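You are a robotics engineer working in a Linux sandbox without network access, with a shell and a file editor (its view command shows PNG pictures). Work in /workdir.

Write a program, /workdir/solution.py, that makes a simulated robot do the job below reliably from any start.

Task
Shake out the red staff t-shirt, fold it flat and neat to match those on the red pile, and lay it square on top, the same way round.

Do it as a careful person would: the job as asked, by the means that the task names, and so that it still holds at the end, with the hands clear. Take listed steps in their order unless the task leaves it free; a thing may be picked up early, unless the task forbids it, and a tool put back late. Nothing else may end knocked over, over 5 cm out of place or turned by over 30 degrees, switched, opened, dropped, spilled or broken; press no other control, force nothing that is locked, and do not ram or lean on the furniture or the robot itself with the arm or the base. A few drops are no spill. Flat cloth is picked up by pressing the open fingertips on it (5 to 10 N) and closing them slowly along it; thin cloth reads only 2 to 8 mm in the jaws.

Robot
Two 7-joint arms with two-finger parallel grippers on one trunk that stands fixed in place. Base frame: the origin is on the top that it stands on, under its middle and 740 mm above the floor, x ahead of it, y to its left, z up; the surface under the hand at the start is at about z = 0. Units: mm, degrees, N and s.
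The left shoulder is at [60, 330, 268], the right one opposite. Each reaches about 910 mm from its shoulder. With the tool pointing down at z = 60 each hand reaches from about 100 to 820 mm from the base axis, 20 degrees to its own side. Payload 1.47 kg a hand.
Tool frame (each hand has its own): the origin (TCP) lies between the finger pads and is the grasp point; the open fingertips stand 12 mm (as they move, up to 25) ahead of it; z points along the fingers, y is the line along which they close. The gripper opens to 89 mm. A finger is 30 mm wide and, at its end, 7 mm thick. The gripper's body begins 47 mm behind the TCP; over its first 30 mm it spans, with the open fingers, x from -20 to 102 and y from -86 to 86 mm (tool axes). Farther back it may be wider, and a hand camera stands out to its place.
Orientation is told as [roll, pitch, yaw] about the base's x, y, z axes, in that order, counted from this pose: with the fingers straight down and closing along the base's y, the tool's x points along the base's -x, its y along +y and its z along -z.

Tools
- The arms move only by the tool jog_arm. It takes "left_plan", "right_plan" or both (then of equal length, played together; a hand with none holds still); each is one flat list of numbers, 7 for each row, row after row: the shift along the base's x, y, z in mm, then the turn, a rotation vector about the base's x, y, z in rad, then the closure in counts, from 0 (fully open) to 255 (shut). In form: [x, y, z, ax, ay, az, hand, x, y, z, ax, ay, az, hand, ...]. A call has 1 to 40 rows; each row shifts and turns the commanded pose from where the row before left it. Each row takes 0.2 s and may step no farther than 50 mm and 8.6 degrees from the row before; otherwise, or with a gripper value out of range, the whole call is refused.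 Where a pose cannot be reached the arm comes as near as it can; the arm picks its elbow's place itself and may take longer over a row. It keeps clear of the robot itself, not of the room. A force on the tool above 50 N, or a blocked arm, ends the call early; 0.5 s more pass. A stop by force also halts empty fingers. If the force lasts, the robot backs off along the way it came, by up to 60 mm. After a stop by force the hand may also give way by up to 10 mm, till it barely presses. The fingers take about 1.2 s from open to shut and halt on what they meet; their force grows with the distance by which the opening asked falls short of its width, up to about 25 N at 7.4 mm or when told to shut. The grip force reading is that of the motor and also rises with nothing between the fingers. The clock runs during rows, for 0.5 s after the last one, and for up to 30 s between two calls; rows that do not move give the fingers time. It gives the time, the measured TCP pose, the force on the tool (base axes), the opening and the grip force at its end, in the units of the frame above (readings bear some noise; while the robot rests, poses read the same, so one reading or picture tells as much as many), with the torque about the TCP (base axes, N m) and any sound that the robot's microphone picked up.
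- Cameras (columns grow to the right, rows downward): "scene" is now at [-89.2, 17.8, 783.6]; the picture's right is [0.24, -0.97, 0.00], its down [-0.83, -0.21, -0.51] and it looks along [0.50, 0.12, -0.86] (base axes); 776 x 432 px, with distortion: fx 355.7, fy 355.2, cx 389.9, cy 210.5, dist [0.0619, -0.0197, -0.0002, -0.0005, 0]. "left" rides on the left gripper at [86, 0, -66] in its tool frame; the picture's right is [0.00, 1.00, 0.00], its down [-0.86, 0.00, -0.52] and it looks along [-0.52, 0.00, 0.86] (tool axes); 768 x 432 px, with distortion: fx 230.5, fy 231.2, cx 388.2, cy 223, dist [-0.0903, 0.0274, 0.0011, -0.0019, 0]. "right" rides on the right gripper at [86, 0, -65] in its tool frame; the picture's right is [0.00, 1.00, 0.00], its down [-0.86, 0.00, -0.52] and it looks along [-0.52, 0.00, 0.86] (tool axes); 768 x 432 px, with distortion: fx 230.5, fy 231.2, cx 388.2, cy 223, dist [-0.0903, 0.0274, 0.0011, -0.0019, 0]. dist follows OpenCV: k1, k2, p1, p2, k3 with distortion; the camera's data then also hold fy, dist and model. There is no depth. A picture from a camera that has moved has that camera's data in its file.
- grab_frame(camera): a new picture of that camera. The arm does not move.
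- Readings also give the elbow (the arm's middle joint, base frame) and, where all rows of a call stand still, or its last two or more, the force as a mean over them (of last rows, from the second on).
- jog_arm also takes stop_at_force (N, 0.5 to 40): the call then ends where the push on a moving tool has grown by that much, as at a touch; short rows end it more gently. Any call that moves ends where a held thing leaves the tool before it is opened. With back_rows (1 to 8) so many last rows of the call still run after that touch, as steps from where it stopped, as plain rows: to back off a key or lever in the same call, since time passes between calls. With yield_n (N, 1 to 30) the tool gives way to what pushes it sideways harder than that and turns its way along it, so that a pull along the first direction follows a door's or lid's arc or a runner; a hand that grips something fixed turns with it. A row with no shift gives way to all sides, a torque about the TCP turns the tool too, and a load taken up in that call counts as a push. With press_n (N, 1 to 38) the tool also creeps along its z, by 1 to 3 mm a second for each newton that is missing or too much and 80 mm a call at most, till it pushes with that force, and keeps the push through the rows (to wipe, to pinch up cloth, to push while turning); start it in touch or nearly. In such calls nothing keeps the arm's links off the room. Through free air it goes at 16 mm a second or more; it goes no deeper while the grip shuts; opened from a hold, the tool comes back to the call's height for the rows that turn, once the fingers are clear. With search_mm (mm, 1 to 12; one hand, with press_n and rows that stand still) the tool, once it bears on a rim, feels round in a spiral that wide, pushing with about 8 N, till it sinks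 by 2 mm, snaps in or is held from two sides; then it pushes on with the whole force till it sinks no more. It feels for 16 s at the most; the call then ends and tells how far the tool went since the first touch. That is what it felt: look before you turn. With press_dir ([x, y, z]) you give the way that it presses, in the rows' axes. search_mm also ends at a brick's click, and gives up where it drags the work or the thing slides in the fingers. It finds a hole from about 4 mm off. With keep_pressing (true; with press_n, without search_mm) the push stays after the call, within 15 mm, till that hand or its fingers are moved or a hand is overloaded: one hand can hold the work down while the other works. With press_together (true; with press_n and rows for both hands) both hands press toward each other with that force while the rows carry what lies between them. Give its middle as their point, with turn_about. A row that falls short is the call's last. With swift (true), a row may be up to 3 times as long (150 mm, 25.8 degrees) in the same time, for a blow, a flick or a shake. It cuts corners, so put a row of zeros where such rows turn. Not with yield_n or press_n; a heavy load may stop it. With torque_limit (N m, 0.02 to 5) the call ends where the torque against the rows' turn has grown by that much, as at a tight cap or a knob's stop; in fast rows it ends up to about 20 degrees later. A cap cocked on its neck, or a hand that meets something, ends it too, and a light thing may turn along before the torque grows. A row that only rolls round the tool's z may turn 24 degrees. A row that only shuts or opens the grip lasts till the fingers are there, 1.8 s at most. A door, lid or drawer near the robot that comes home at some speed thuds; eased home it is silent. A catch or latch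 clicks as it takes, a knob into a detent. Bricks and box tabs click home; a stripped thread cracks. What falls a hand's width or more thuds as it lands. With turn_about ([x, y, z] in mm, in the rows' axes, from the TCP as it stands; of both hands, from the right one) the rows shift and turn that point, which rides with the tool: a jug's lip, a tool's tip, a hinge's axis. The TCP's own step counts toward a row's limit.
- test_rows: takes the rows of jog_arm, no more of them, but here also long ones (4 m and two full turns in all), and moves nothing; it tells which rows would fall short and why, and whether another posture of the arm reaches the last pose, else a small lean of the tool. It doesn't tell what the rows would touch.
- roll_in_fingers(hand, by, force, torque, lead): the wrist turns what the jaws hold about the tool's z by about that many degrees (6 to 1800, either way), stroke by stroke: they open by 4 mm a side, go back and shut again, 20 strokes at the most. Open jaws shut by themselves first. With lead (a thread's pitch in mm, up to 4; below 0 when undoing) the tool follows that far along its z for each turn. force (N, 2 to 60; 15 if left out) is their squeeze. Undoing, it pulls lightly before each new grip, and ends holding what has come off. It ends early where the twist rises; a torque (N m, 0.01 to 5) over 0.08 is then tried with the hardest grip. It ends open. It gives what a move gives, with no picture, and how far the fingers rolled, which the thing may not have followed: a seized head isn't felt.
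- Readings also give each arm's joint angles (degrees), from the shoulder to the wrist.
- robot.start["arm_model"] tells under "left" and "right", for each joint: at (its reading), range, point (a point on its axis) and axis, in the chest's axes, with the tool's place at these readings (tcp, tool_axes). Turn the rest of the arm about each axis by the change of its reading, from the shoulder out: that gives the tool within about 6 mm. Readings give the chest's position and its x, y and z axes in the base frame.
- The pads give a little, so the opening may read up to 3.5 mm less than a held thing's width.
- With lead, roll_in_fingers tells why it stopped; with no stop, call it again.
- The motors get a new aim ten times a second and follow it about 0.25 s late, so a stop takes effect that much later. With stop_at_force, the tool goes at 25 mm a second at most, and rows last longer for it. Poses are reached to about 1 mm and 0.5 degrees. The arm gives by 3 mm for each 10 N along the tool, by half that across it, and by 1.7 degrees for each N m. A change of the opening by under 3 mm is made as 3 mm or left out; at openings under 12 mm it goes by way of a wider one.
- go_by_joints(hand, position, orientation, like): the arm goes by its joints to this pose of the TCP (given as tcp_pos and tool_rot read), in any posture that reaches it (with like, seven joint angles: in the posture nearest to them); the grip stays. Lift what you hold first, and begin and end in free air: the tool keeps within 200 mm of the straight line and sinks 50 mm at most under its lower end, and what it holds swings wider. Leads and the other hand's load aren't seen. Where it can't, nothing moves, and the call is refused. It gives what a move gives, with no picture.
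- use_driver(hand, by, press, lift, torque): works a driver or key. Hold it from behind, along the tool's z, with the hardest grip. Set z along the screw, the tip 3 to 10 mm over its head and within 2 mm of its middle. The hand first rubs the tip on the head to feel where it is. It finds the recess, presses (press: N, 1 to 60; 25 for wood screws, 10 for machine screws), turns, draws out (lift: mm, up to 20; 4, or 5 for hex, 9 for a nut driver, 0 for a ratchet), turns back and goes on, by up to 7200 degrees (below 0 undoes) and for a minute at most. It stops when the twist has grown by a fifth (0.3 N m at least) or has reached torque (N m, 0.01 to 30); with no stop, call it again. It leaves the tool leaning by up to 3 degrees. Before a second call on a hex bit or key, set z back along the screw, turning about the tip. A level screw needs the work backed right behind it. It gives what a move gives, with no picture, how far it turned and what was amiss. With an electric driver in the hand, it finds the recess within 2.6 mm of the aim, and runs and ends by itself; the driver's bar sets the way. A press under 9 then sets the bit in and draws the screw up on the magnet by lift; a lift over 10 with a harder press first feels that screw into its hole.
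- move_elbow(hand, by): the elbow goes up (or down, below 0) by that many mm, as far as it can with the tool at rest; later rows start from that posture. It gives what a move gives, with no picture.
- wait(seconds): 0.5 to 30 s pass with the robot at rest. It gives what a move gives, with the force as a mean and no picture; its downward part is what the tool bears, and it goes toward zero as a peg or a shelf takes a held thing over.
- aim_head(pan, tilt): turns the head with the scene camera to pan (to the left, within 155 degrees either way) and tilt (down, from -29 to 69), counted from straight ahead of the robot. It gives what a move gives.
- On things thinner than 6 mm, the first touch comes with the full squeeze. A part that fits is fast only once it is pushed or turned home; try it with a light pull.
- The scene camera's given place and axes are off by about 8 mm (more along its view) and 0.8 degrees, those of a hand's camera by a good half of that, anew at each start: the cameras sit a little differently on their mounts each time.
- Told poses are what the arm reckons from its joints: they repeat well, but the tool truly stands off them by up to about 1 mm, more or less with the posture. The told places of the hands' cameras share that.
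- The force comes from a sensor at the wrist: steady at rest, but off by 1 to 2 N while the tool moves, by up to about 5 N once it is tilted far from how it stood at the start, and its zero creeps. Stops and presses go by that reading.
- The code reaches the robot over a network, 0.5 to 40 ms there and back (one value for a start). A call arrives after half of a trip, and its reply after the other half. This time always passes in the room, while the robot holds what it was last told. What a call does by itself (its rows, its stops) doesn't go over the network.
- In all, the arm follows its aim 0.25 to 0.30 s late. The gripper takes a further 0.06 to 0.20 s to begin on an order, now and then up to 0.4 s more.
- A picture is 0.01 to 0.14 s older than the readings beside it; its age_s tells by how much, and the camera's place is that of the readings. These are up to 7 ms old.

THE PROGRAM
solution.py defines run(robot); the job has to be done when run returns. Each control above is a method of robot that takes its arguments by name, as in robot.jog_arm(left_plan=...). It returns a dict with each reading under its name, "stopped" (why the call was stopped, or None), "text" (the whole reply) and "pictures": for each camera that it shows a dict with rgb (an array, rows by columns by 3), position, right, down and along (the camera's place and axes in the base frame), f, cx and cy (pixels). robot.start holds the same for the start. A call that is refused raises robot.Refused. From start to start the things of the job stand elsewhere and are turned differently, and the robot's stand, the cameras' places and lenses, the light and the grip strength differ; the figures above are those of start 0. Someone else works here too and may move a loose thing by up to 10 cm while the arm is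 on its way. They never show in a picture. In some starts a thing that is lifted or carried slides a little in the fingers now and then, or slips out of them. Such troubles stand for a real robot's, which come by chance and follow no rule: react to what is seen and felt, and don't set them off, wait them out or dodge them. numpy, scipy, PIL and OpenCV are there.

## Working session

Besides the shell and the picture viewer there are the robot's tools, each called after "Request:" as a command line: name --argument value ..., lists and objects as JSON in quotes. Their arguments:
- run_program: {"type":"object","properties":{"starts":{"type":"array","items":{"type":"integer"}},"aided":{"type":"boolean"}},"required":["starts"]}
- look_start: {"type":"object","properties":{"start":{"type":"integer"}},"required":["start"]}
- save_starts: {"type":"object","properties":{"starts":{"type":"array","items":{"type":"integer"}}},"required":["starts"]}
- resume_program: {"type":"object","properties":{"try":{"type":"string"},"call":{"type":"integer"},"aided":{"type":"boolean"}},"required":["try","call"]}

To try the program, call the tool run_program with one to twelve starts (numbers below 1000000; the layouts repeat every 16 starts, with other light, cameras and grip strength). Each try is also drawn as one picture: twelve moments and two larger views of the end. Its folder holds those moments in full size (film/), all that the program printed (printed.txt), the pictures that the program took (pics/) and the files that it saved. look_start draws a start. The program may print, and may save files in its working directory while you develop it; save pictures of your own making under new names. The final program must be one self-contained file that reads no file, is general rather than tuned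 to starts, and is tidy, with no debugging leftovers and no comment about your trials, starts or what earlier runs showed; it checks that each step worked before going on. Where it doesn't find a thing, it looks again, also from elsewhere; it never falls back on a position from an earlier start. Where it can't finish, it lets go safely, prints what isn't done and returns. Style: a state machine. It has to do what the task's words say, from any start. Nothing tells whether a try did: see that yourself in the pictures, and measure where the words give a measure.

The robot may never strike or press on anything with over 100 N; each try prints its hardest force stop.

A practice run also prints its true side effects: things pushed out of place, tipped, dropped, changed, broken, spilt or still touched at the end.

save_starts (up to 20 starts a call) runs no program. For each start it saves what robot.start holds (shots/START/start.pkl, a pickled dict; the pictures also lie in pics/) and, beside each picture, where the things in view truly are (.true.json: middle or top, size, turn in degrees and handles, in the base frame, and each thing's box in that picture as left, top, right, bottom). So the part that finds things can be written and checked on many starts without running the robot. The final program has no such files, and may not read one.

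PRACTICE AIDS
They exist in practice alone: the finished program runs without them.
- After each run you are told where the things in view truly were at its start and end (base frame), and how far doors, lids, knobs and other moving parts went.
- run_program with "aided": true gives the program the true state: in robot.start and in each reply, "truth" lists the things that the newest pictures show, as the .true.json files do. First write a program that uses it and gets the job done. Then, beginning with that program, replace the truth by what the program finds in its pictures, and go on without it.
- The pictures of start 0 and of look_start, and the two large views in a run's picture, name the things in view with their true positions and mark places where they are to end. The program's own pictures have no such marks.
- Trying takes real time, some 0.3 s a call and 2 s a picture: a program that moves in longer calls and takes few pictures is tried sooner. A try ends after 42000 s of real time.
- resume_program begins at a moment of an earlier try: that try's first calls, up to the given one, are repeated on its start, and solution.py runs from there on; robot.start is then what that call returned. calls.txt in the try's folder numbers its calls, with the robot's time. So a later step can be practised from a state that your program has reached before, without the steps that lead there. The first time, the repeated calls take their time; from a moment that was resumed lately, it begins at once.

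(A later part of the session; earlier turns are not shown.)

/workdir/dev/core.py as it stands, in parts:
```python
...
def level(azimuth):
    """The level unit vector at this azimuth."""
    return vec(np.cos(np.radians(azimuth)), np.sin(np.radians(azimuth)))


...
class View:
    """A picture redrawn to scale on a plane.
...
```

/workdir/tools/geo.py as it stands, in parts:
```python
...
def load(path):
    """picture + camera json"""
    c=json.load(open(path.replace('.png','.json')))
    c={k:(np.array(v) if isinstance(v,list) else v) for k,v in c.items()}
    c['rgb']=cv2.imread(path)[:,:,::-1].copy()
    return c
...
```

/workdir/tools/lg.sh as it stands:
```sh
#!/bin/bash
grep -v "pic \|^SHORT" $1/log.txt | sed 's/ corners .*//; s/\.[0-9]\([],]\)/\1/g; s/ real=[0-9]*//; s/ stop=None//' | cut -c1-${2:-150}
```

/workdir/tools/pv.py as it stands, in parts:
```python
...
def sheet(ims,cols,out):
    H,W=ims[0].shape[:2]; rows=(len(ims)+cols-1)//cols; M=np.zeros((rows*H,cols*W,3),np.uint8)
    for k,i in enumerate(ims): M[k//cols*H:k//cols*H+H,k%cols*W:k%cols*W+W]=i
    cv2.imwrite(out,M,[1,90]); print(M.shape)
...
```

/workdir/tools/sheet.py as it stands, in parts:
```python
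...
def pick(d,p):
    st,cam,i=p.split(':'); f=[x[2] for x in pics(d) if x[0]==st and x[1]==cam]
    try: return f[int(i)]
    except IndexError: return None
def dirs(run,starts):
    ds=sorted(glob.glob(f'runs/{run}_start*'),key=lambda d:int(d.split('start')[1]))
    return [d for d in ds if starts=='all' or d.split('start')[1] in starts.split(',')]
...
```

```bash
cd /workdir; for s in 0 1 2 6 9 12 19 21 22 24 30 31; do echo "$s: $(grep -E '^(var|follow|open|spread logo|half|sheet logo|curtain|hang|   !!)' runs/023_start$s/log.txt | sed 's/np.float64//g; s/array//g; s/  */ /g; s/var .*{/{/' | cut -c1-150| tr '\n' ';')"; done; python tools/sheet.py viz/b.png 4 raw 0.8 120,0,660,432 023 all shake_out:scene:0; python tools/sheet.py viz/a.png 4 39 0.8 280,330,130 023 all fold_in_half:right:0
```

```text
0: {'z': 98};follow (([-0., 0., 0.]), 1.3, -2, 2);hang [199. 55. 230.] 572;curtain 587 (([425., 21., 256.]), 'depth', 357);open 428 1.0 True;follow (([-1., 1., 0.]), 1.1, -2, 0);spread logo 55 110;
1: {'z': 98};follow (([0., 0., 0.]), -0.0, 0, 0);hang [325. 55. 194.] 608;curtain 605 (([425., 77., 277.]), 'depth', 337);open 412 0.99 True;follow (([-1., 1., 0.]), 0.0, 1, -1);spread logo 43 154;
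2: {'z': 98};follow (([ 0., -0., 0.]), 0.5, 0, -1);hang [251. 55. 209.] 593;curtain 578 (([425., 33., 311.]), 'depth', 304);open 428 1.0 True;follow None;spread logo 62 149;half 241;sheet logo -80 109 ends -190 134;follow None;
6: {'z': 98};follow (([ 0., -0., 0.]), 0.0, 1, 0);hang [386. 55. 191.] 611;curtain 552 (([425., 122., 382.]), 'depth', 235);open 356 0.84 False;curtain 331 (([425., 76., 199.]), 'depth', 421);open 512 0.77 False;
9: {'z': 98};follow (([ 0., -0., 0.]), 0.1, 1, -1);hang [254. 55. 197.] 605;curtain 608 (([425., 24., 298.]), 'depth', 316);open 428 1.0 True;follow (([-0., 1., 0.]), -0.9, 2, -1);spread logo 59 139;half 235;sheet logo -81 108 ends -186 144;follow None;
12: {'z': 98};follow (([0., 0., 0.]), 0.1, 0, 1);hang [325. 55. 185.] 617;curtain 618 (([425., 64., 314.]), 'depth', 300);open 414 0.93 True;follow (([-1., 1., 0.]), -0.1, 0, 1);spread logo 30 151;
19: {'z': 104};follow (([ 0., -0., 0.]), -0.4, 0, 0);hang [333. 55. 230.] 572;curtain 583 (([425., 27., 281.]), 'depth', 332);open 428 1.0 True;follow (([-0., 0., 0.]), -2.2, 12, -1);spread logo 51 133;half 235;sheet logo -74 114 ends -188 142;follow None;
21: {'z': 104};follow (([-0., 0., 0.]), -0.9, 0, 0);hang [340. 55. 227.] 575;curtain 588 (([425., 23., 300.]), 'depth', 313);open 428 1.0 True;follow (([-1., 1., 0.]), -0.3, 0, 0);spread logo 55 129;half 234;sheet logo -74 115 ends -185 144;follow None;
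22: {'z': 104};follow (([ 0., -0., 0.]), -0.7, -1, -1);hang [340. 55. 117.] 686;curtain 701 (([425., 36., 322.]), 'depth', 292);open 428 0.76 False;curtain 403 (([425., 87., 322.]), 'depth', 298);open 386 0.62 False;
24: {'z': 104};follow (([-0., 0., 0.]), -0.1, -1, 0);hang [356. 55. 237.] 566;curtain 563 (([425., 28., 269.]), 'depth', 345);open 400 1.0 True;follow (([-1., 1., 0.]), 0.5, 0, -1);spread logo 54 129;half 234;sheet logo -75 112 ends -197 146;follow None;
30: {'z': 104};follow (([-0., -0., 0.]), 0.1, 0, 0);hang [382. 55. 212.] 590;
31: {'z': 104};follow (([-0., 0., 0.]), 1.4, -2, 1);hang [382. 55. 227.] 575;curtain 572 (([425., 48., 292.]), 'depth', 322);open 412 1.0 True;follow (([-1., 1., 0.]), 2.5, -3, 1);spread logo 35 142;half 241;sheet logo -75 108 ends -188 140;follow None;
(1038, 1728, 3)
(1347, 2116, 3)
```

View /workdir/viz/b.png

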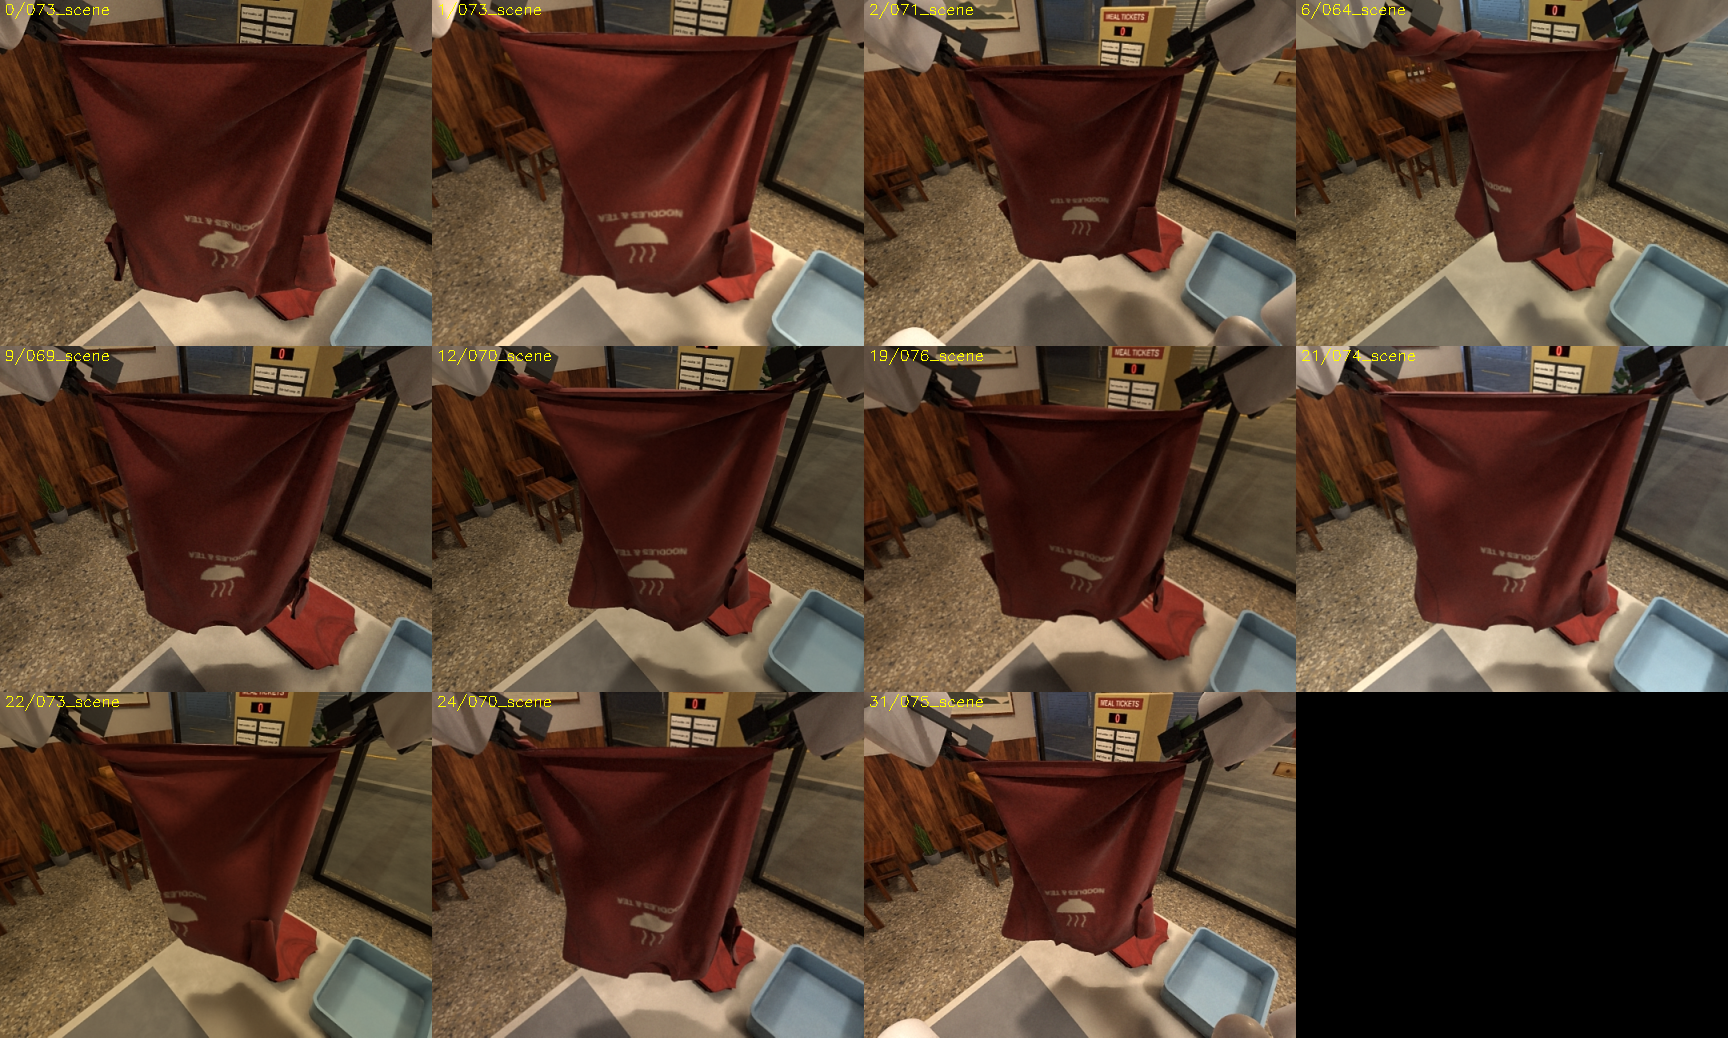

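View /workdir/viz/a.png

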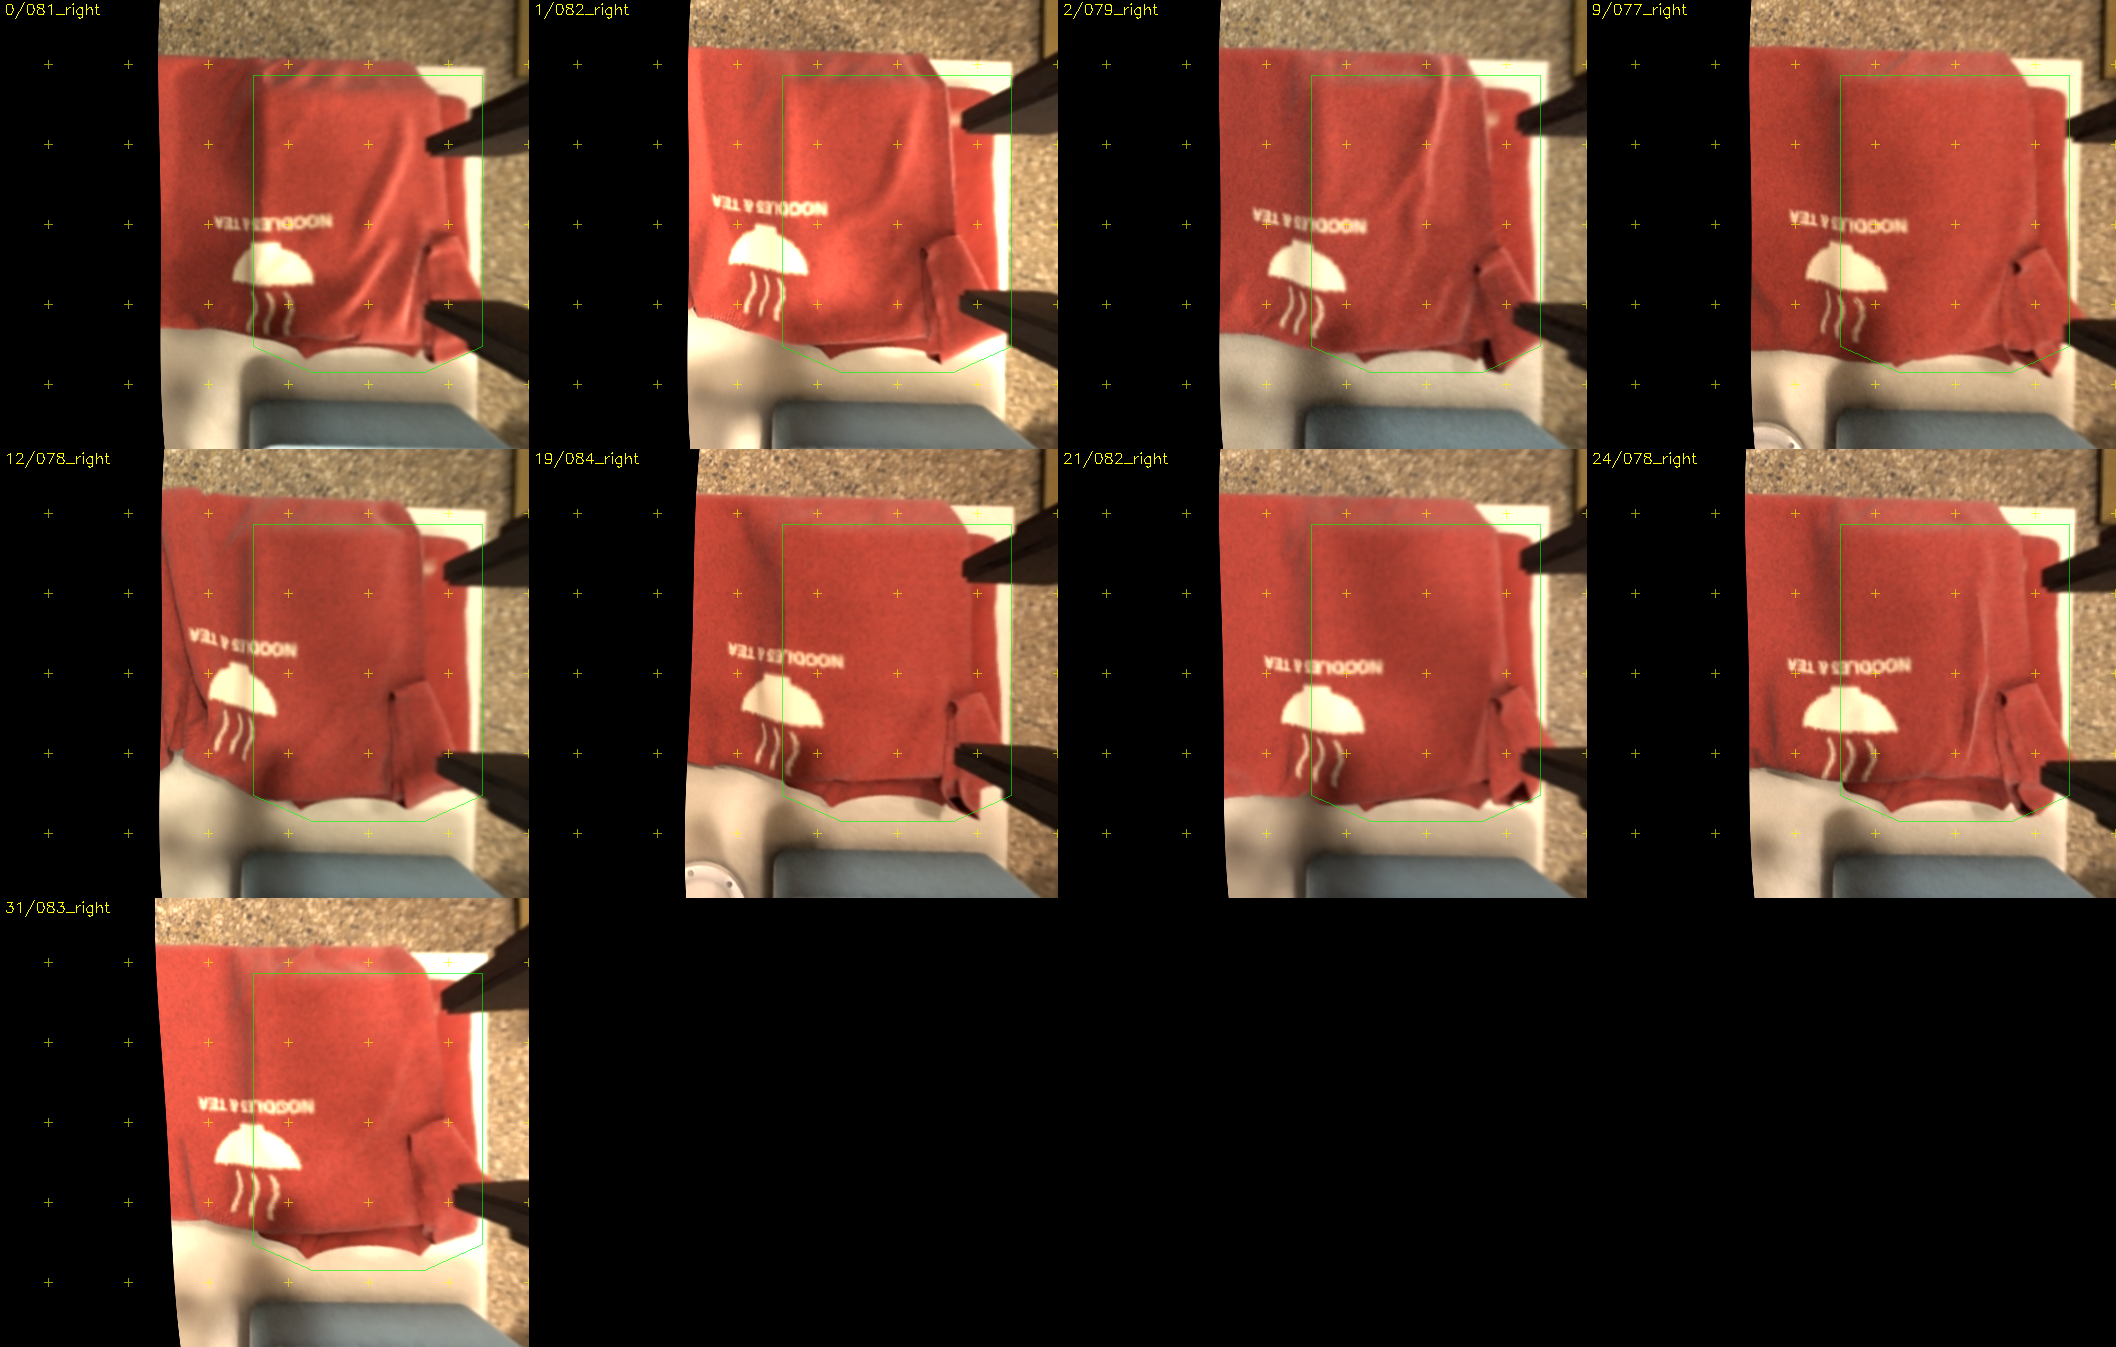

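```bash
cd /workdir && for s in 0 1 12; do echo "-- $s"; sed -n '/^spread logo/,/^Traceback/p' runs/023_start$s/log.txt | cut -c1-190; done; echo -- 30; sed -n '/^== first_corner/,/^Traceback/p' runs/023_start30/log.txt | cut -c1-190 | tail -14;  python tools/sheet.py viz/c.png 4 55 1.0 240,250,20 023 2,9,19,21,24,31 fold_sides:right:0 inspect:right:0
```

```text
-- 0
spread logo 55 110
jog t=118.3 L[366, 77, 26][0, 0, 137] F[-0.6, 0.0, 0.8] w50.7 R[661, -204, 64][1, 0, -44] F[0.9, -0.5, 4.2] w50.4 
jog t=119.7 L[367, 78, 25][0, 0, 136] F[-0.3, -0.1, 5.3] w51.2 R[661, -204, 64][0, 0, -44] F[-0.4, -0.9, 6.5] w50.4 
jog t=125.4 L[368, 78, 27][0, 0, 137] F[-0.6, -0.5, 5.3] w3.6 R[661, -204, 66][1, 0, -44] F[-1.1, -0.4, 5.6] w4.8 
jog t=128.1 L[272, -16, 459][0, 0, 137] F[-0.4, 0.6, -0.4] w3.6 R[564, -297, 459][4, -4, -44] F[0.3, 0.1, -0.7] w4.8 
jog t=128.8 L[267, -11, 459][0, 0, 137] F[-0.1, 0.0, -0.9] w3.6 R[570, -302, 459][4, -4, -44] F[0.0, -0.1, -0.7] w4.8 
jog t=129.6 L[262, -6, 459][0, 0, 137] F[-0.2, 0.4, -0.3] w3.6 R[574, -307, 459][4, -4, -44] F[-0.2, 0.0, -0.4] w4.8 
jog t=130.3 L[257, -1, 459][0, 0, 137] F[-0.3, 0.1, -0.7] w3.6 R[579, -312, 459][4, -4, -44] F[-0.1, 0.0, -0.7] w4.8 
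jog t=131.0 L[252, 3, 458][0, 0, 137] F[0.0, -0.4, -0.6] w3.6 R[585, -316, 459][4, -4, -44] F[-0.5, 0.5, -0.6] w4.8 
jog t=131.7 L[247, 8, 459][0, 0, 137] F[0.8, -1.0, -0.8] w3.6 R[589, -321, 459][4, -4, -44] F[-1.4, 1.4, -0.7] w4.8 
jog t=132.8 L[242, 13, 459][0, 0, 136] F[-1.1, 0.2, -1.0] w3.6 R[595, -327, 459][4, -4, -44] F[0.4, -0.2, 0.0] w0.0 stopped in row 1 (right hand): the held thing left the tool; the commanded
Traceback (most recent call last):
-- 1
spread logo 43 154
jog t=117.1 L[381, 80, 27][0, -1, 136] F[-0.6, -0.1, 0.0] w50.9 R[672, -204, 65][0, 0, -44] F[0.1, -0.4, 5.6] w50.9 
jog t=118.6 L[382, 80, 23][0, 0, 136] F[-3.7, 2.3, 8.8] w51.5 R[672, -203, 65][0, 0, -44] F[-1.7, -0.6, 6.4] w50.9 
jog t=121.3 L[383, 80, 24][0, 0, 136] F[1.0, 1.9, 5.6] w0.0 R[672, -202, 67][0, 0, -44] F[0.0, 0.9, 5.5] w3.2 
jog t=124.2 L[382, 80, 122][0, 0, 136] F[-0.3, -0.2, -0.4] w50.9 R[671, -203, 164][0, 0, -44] F[-0.3, 0.2, -0.3] w50.4 
Traceback (most recent call last):
-- 12
spread logo 30 151
jog t=117.6 L[394, 89, 26][0, 0, 136] F[-0.4, 0.1, 0.1] w50.8 R[683, -199, 65][1, 0, -45] F[0.6, -1.5, 7.0] w50.8 
jog t=119.0 L[395, 89, 22][0, 0, 136] F[-2.5, 2.0, 7.1] w51.3 R[683, -199, 65][1, 0, -45] F[0.6, -1.4, 6.6] w50.8 
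jog t=124.8 L[395, 89, 24][0, 0, 136] F[-2.1, -1.4, 5.9] w0.0 R[682, -199, 67][0, 0, -45] F[-2.2, -2.0, 6.8] w4.1 
jog t=127.8 L[394, 90, 121][0, -1, 136] F[-0.4, 0.5, 0.1] w50.8 R[682, -200, 164][1, 0, -45] F[-0.4, -0.6, -0.3] w50.8 
Traceback (most recent call last):
-- 30
jog t=52.2 L[307, 119, 23][0, 0, 120] F[-2.4, 1.1, 7.7] w61.9 R[472, -191, 378][3, -10, 0] F[0.4, 0.1, -1.1] w5.5 
jog t=55.3 L[307, 119, 28][0, 0, 120] F[-2.8, -1.3, 6.6] w4.1 R[472, -191, 378][3, -10, 0] F[0.4, 0.1, -1.1] w5.5 
jog t=57.0 L[299, 102, 248][0, 0, 120] F[0.1, -0.4, -0.5] w4.1 R[401, -221, 478][3, -10, 0] F[0.2, 0.0, -1.2] w5.5 
== second_corner
jog t=59.5 L[440, 246, 618][-22, 5, 90] F[-0.2, -1.0, -0.2] w4.1 R[440, -244, 668][8, -33, -2] F[0.7, -0.4, -1.0] w5.5 
jog t=60.4 L[440, 261, 617][-22, 5, 90] F[-0.4, -1.1, -0.3] w4.1 R[440, -258, 669][8, -33, -2] F[0.7, -0.2, -1.3] w5.5 
jog t=61.3 L[440, 276, 615][-22, 5, 90] F[0.0, -1.4, -0.2] w4.1 R[440, -273, 670][8, -33, -2] F[0.8, 0.0, -1.4] w5.5 
jog t=62.0 L[440, 283, 614][-22, 5, 90] F[-0.2, -1.6, -0.3] w4.1 R[440, -280, 672][9, -33, -2] F[0.7, 0.4, -1.2] w5.5 
jog t=62.7 L[440, 290, 613][-22, 5, 90] F[-0.1, -1.5, -0.2] w4.1 R[440, -287, 672][8, -33, -2] F[0.7, 0.5, -1.4] w5.5 
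jog t=63.5 L[440, 296, 613][-22, 5, 90] F[-0.2, -1.7, -0.2] w4.1 R[440, -294, 673][9, -33, -2] F[0.7, 0.8, -1.2] w5.5 
jog t=64.2 L[440, 303, 612][-22, 5, 90] F[-0.2, -2.6, -0.3] w4.1 R[441, -300, 674][9, -33, -2] F[0.8, 1.2, -1.3] w5.5 
jog t=64.9 L[440, 310, 612][-22, 5, 90] F[0.0, -2.9, -0.3] w4.1 R[441, -308, 674][9, -33, -2] F[0.7, 1.8, -1.3] w5.5 
jog t=65.9 L[441, 318, 610][-22, 4, 90] F[-0.3, -0.6, -1.4] w4.1 R[440, -315, 675][9, -33, -2] F[0.7, -0.5, -0.4] w0.0 stopped in row 1 (right hand): the held thing left the tool; the comman
Traceback (most recent call last):
(1443, 2004, 3)
```

View /workdir/viz/c.png

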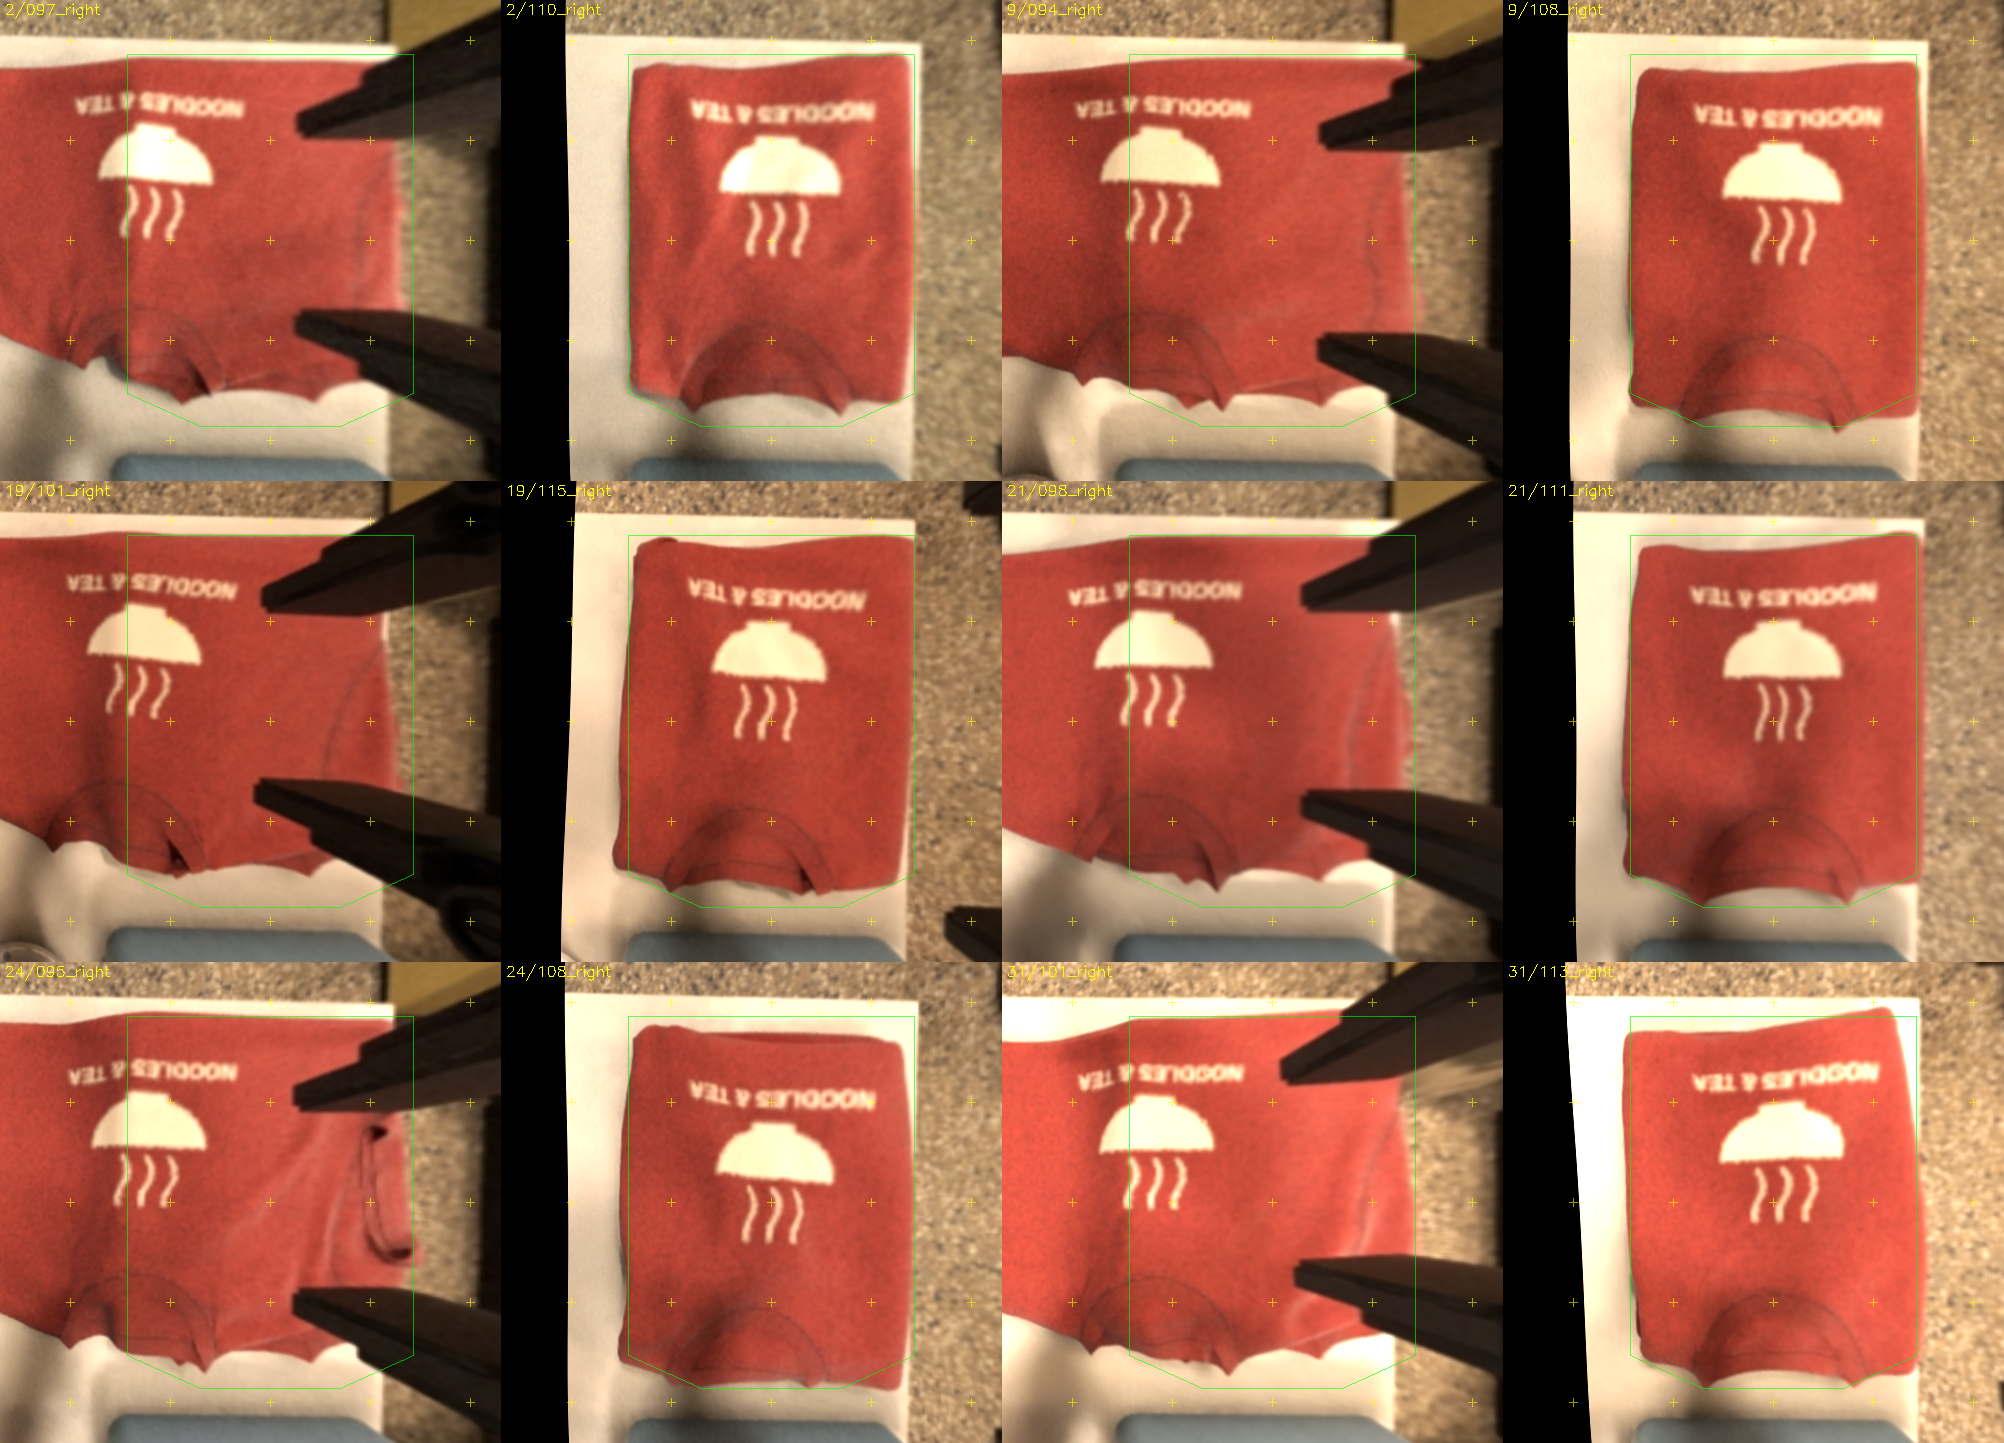

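```bash
cd /workdir && cat > dev/t3.py <<'E'
import sys; sys.path[:0]=['/workdir/tools','/workdir/dev']
from sheet import *
for run in sys.argv[1:]:
  for d in dirs(run,'all'):
    L=open(d+'/log.txt').read()
    if '== shake_out' not in L: continue
    S=L.split('== shake_out')[1]
    a=re.search(r'aim t=\S+ L(\[.*?\]).*? F(\[.*?\]) w(\S+) R(\[.*?\]).*? F(\[.*?\]) w(\S+)',S); o=re.search(r'pic scene own (.*) neck (.*) top',S)
    own=np.array(eval(o.group(1))); l,r=np.array(eval(a.group(1))),np.array(eval(a.group(4)))
    hl,hr=sorted(own[:2],key=lambda p:-p[1]); sl,sr=sorted(own[2:],key=lambda p:-p[1])
    tips=re.findall(r'\ntip \[.*?\] (\S+)',L)
    print(d[5:].ljust(12),'L',hl-l,'w',a.group(3),'R',hr-r,'w',a.group(6),'T',round((eval(a.group(5))[1]-eval(a.group(2))[1])/2,1),'sleeves',sl,sr,'neck',o.group(2),tips[:2])
E
python dev/t3.py 022 023; python tools/sheet.py viz/b.png 3 raw 1.25 130,0,640,400 023 1,12,22,6,31,21 shake_out:scene:0
```

```text
022_start0   L [  0 -16  -9] w 5.9 R [  1  20 -10] w 4.5 T 3.4 sleeves [428 165 266] [ 308 -213  219] neck [377, 7, 139] ['-73', '-14']
022_start1   L [  6 -15 -11] w 3.5 R [  5  26 -14] w 3.2 T 3.5 sleeves [347 226 256] [ 322 -197  214] neck [369, 18, 134] ['-73', '-15']
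022_start2   L [ 23   9 -12] w 4.4 R [ 22  22 -25] w 4.4 T 4.9 sleeves [376 209 230] [ 354 -207  240] neck [366, -29, 160] ['-70', '-25']
022_start3   L [  4 -12  -9] w 4.0 R [  6  32 -18] w 3.5 T 2.9 sleeves [445 217 242] [ 313 -206  226] neck [367, -23, 131] ['-69', '-17']
022_start4   L [-12 -19   2] w 4.5 R [ 12  33 -21] w 3.8 T 3.1 sleeves [408 196 256] [ 316 -198  229] neck [363, -5, 144] ['-77', '-15']
022_start7   L [  2 -14  -8] w 4.0 R [ 15  28 -24] w 4.4 T 2.0 sleeves [420 195 228] [ 313 -216  226] neck [377, -47, 130] ['-37', '-12']
022_start9   L [  4 -19 -12] w 4.1 R [ -4  26 -24] w 5.2 T 4.3 sleeves [346 216 260] [ 316 -209  224] neck [371, 0, 149] ['-67', '-18']
022_start10  L [  4 -16 -13] w 5.1 R [  6  33 -14] w 4.5 T 5.1 sleeves [374 216 265] [ 329 -193  240] neck [369, -12, 151] ['-72', '-17']
022_start11  L [ -1 -16  -6] w 4.0 R [ 20  21 -20] w 5.6 T 2.3 sleeves [409 207 271] [ 335 -217  221] neck [384, 14, 146] ['-35', '-13']
022_start12  L [  0 -19  -8] w 3.5 R [ 18  18 -20] w 4.3 T 2.4 sleeves [383 220 222] [ 322 -222  211] neck [361, -12, 119] ['-74', '-17']
022_start13  L [ -1 -10  -4] w 4.7 R [  8  29 -18] w 3.9 T 6.1 sleeves [333 182 271] [ 328 -223  234] neck [366, -22, 156] ['-75', '-21']
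023_start0   L [15 10 -7] w 3.9 R [ 11 -27   5] w 3.9 T 2.4 sleeves [359 230 208] [ 315 -204  217] neck [374, -23, 107] ['-46', '-13']
023_start1   L [22 19 -8] w 4.0 R [ 19 -25  -1] w 4.0 T 3.1 sleeves [424 154 242] [ 335 -190  219] neck [358, 1, 113] ['-57', '-20']
023_start2   L [11 19 -1] w 4.4 R [ 16 -15  -4] w 4.1 T 2.8 sleeves [400 191 225] [ 323 -186  216] neck [361, -4, 115] ['-57', '-16']
023_start6   L [ 51 -17 -57] w 5.6 R [ 20 -24  -1] w 4.0 T 9.4 sleeves [415  93 322] [ 342 -161  224] neck [383, -37, 184] ['-48', '-27']
023_start9   L [12 14 -3] w 3.7 R [ 14 -16  -3] w 4.1 T 2.5 sleeves [390 198 222] [ 324 -198  215] neck [348, 2, 110] ['-37', '-20']
023_start12  L [15 22 -2] w 4.9 R [ 13 -13  -3] w 4.1 T 3.5 sleeves [402 145 271] [ 345 -204  223] neck [373, 6, 129] ['-49', '-20']
023_start19  L [10 18  1] w 4.0 R [ 14 -19  -2] w 4.3 T 3.2 sleeves [384 210 231] [ 324 -228  222] neck [363, 6, 115] ['-70', '-15']
023_start21  L [ 6 23 -2] w 4.5 R [ 16 -21  -1] w 3.8 T 2.9 sleeves [389 214 226] [ 322 -207  216] neck [360, 1, 107] ['-73', '-19']
023_start22  L [  9 -66 -33] w 4.2 R [  1  79 -23] w 3.4 T 2.6 sleeves [428  89 222] [ 283 -108  211] neck [421, -38, 126] ['-36', '-7']
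023_start24  L [3 5 2] w 3.7 R [  8 -18   3] w 4.1 T 2.8 sleeves [400 142 221] [ 329 -225  219] neck [359, -5, 107] ['-57', '-16']
023_start31  L [12  6 -8] w 4.5 R [ 14 -24   4] w 5.1 T 2.9 sleeves [392 167 250] [ 335 -204  218] neck [361, 5, 119] ['-74', '-21']
(1000, 1914, 3)
```

View /workdir/viz/b.png

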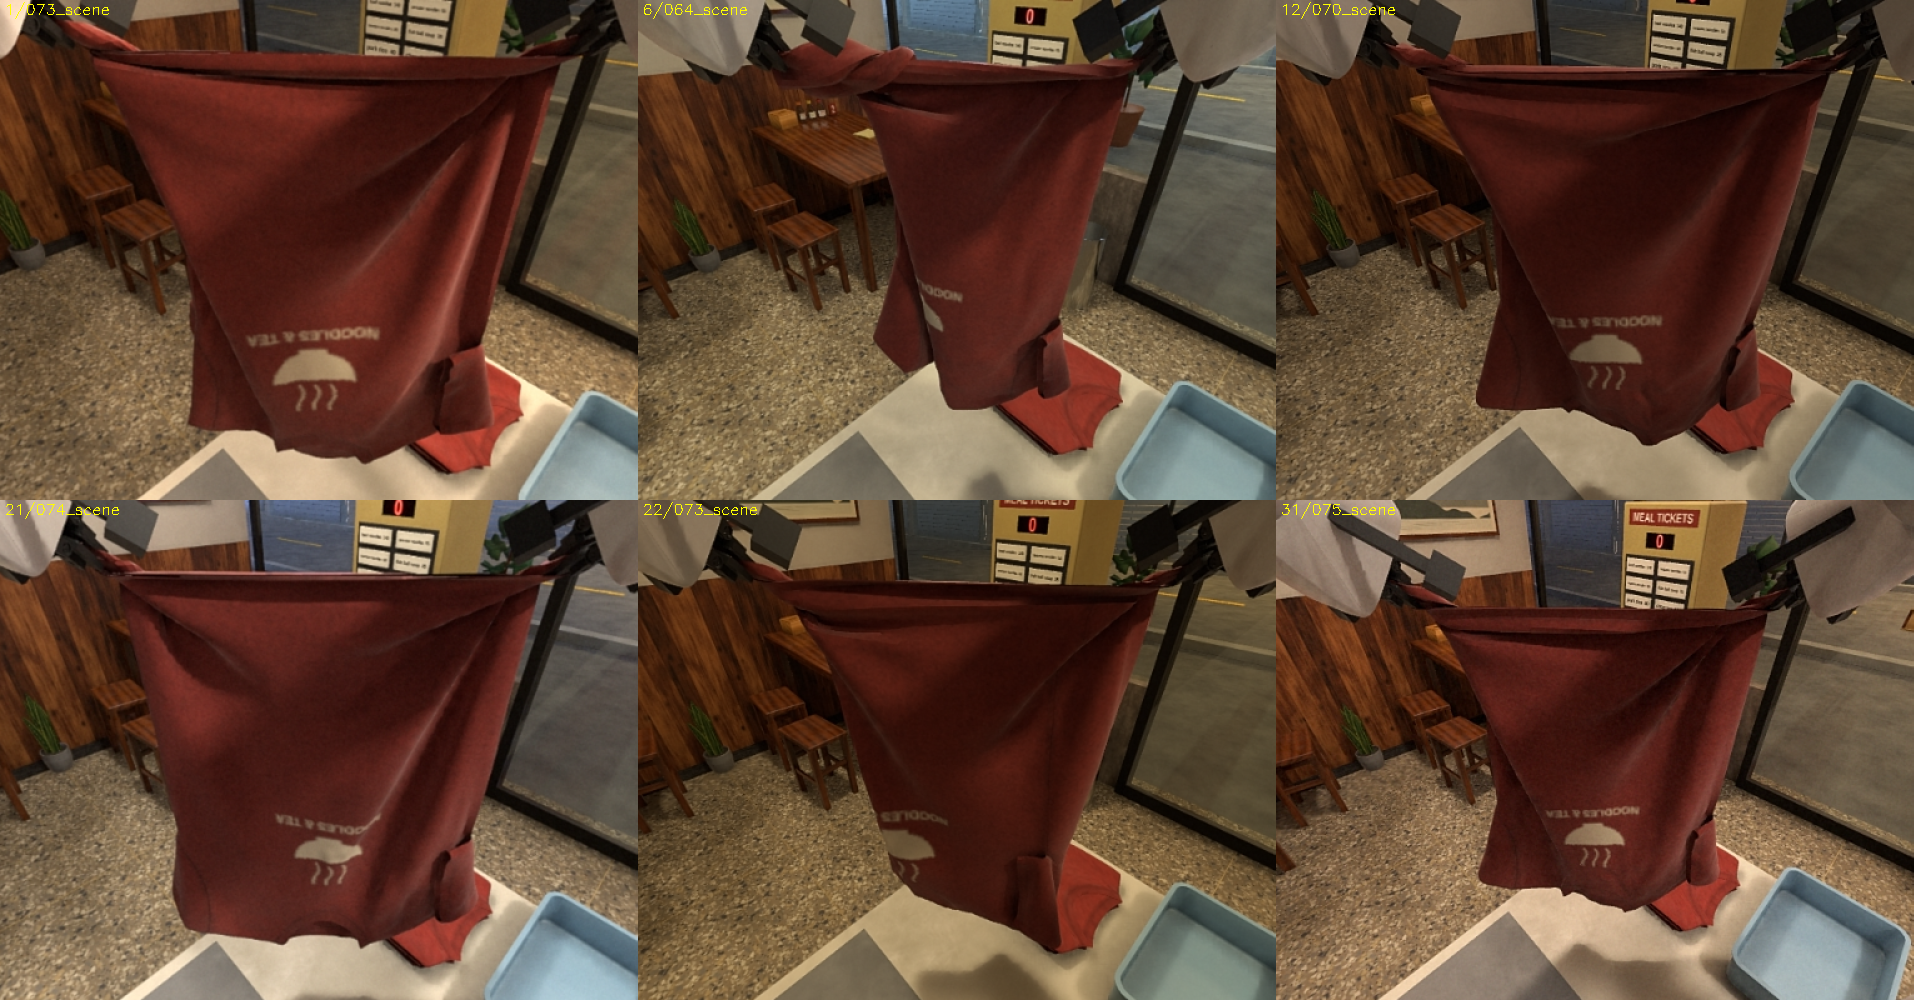

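```bash
cd /workdir && cat > dev/t4.py <<'E'
import sys; sys.path[:0]=['/workdir/tools','/workdir/dev']
from sheet import *
ims=[]
st,camn,idx=sys.argv[1].split(':')
for run in sys.argv[2:]:
  for d in dirs(run,'all'):
    L=open(d+'/log.txt').read().split('== '+st)
    if len(L)<2: continue
    L=L[1]
    m=re.search(r'pic '+camn+r'( own (.*) neck (.*) top.*)?\ntip \[(.*?)\] (\S+)',L)
    if not m: continue
    tip=np.array(m.group(4).split(),float); mid=tip+45*level(-48 if camn=='left' else -20)
    v=View(load(pick(d,sys.argv[1])),mid,level(0),level(-90),(100,100),1/1.6)
    g=v.rgb-4; g=g*(200/np.percentile(g[...,0][v.red],95)) if v.red.any() else g
    im=np.clip(g,0,255).astype(np.uint8)[::-1,:,::-1].copy()
    px=lambda p:(int((100-(p-mid)[1])*1.6),int((100-(p-mid)[0])*1.6))
    cv2.drawMarker(im,px(tip+22*level(float(m.group(5)))),(0,255,0),0,10)
    if m.group(2):
        for k,c in enumerate(eval(m.group(2))): cv2.drawMarker(im,px(np.array(c,float)),[(255,0,0),(255,255,0),(0,0,0),(0,0,0)][k],1,8)
    cv2.putText(im,d[5:].replace('_start','/'),(4,14),0,0.5,(255,0,0),1); ims.append(im)
sheet(ims,6,'viz/a.png')
E
python dev/t4.py first_corner:left:1 022 023
```

```text
(1284, 1926, 3)
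```

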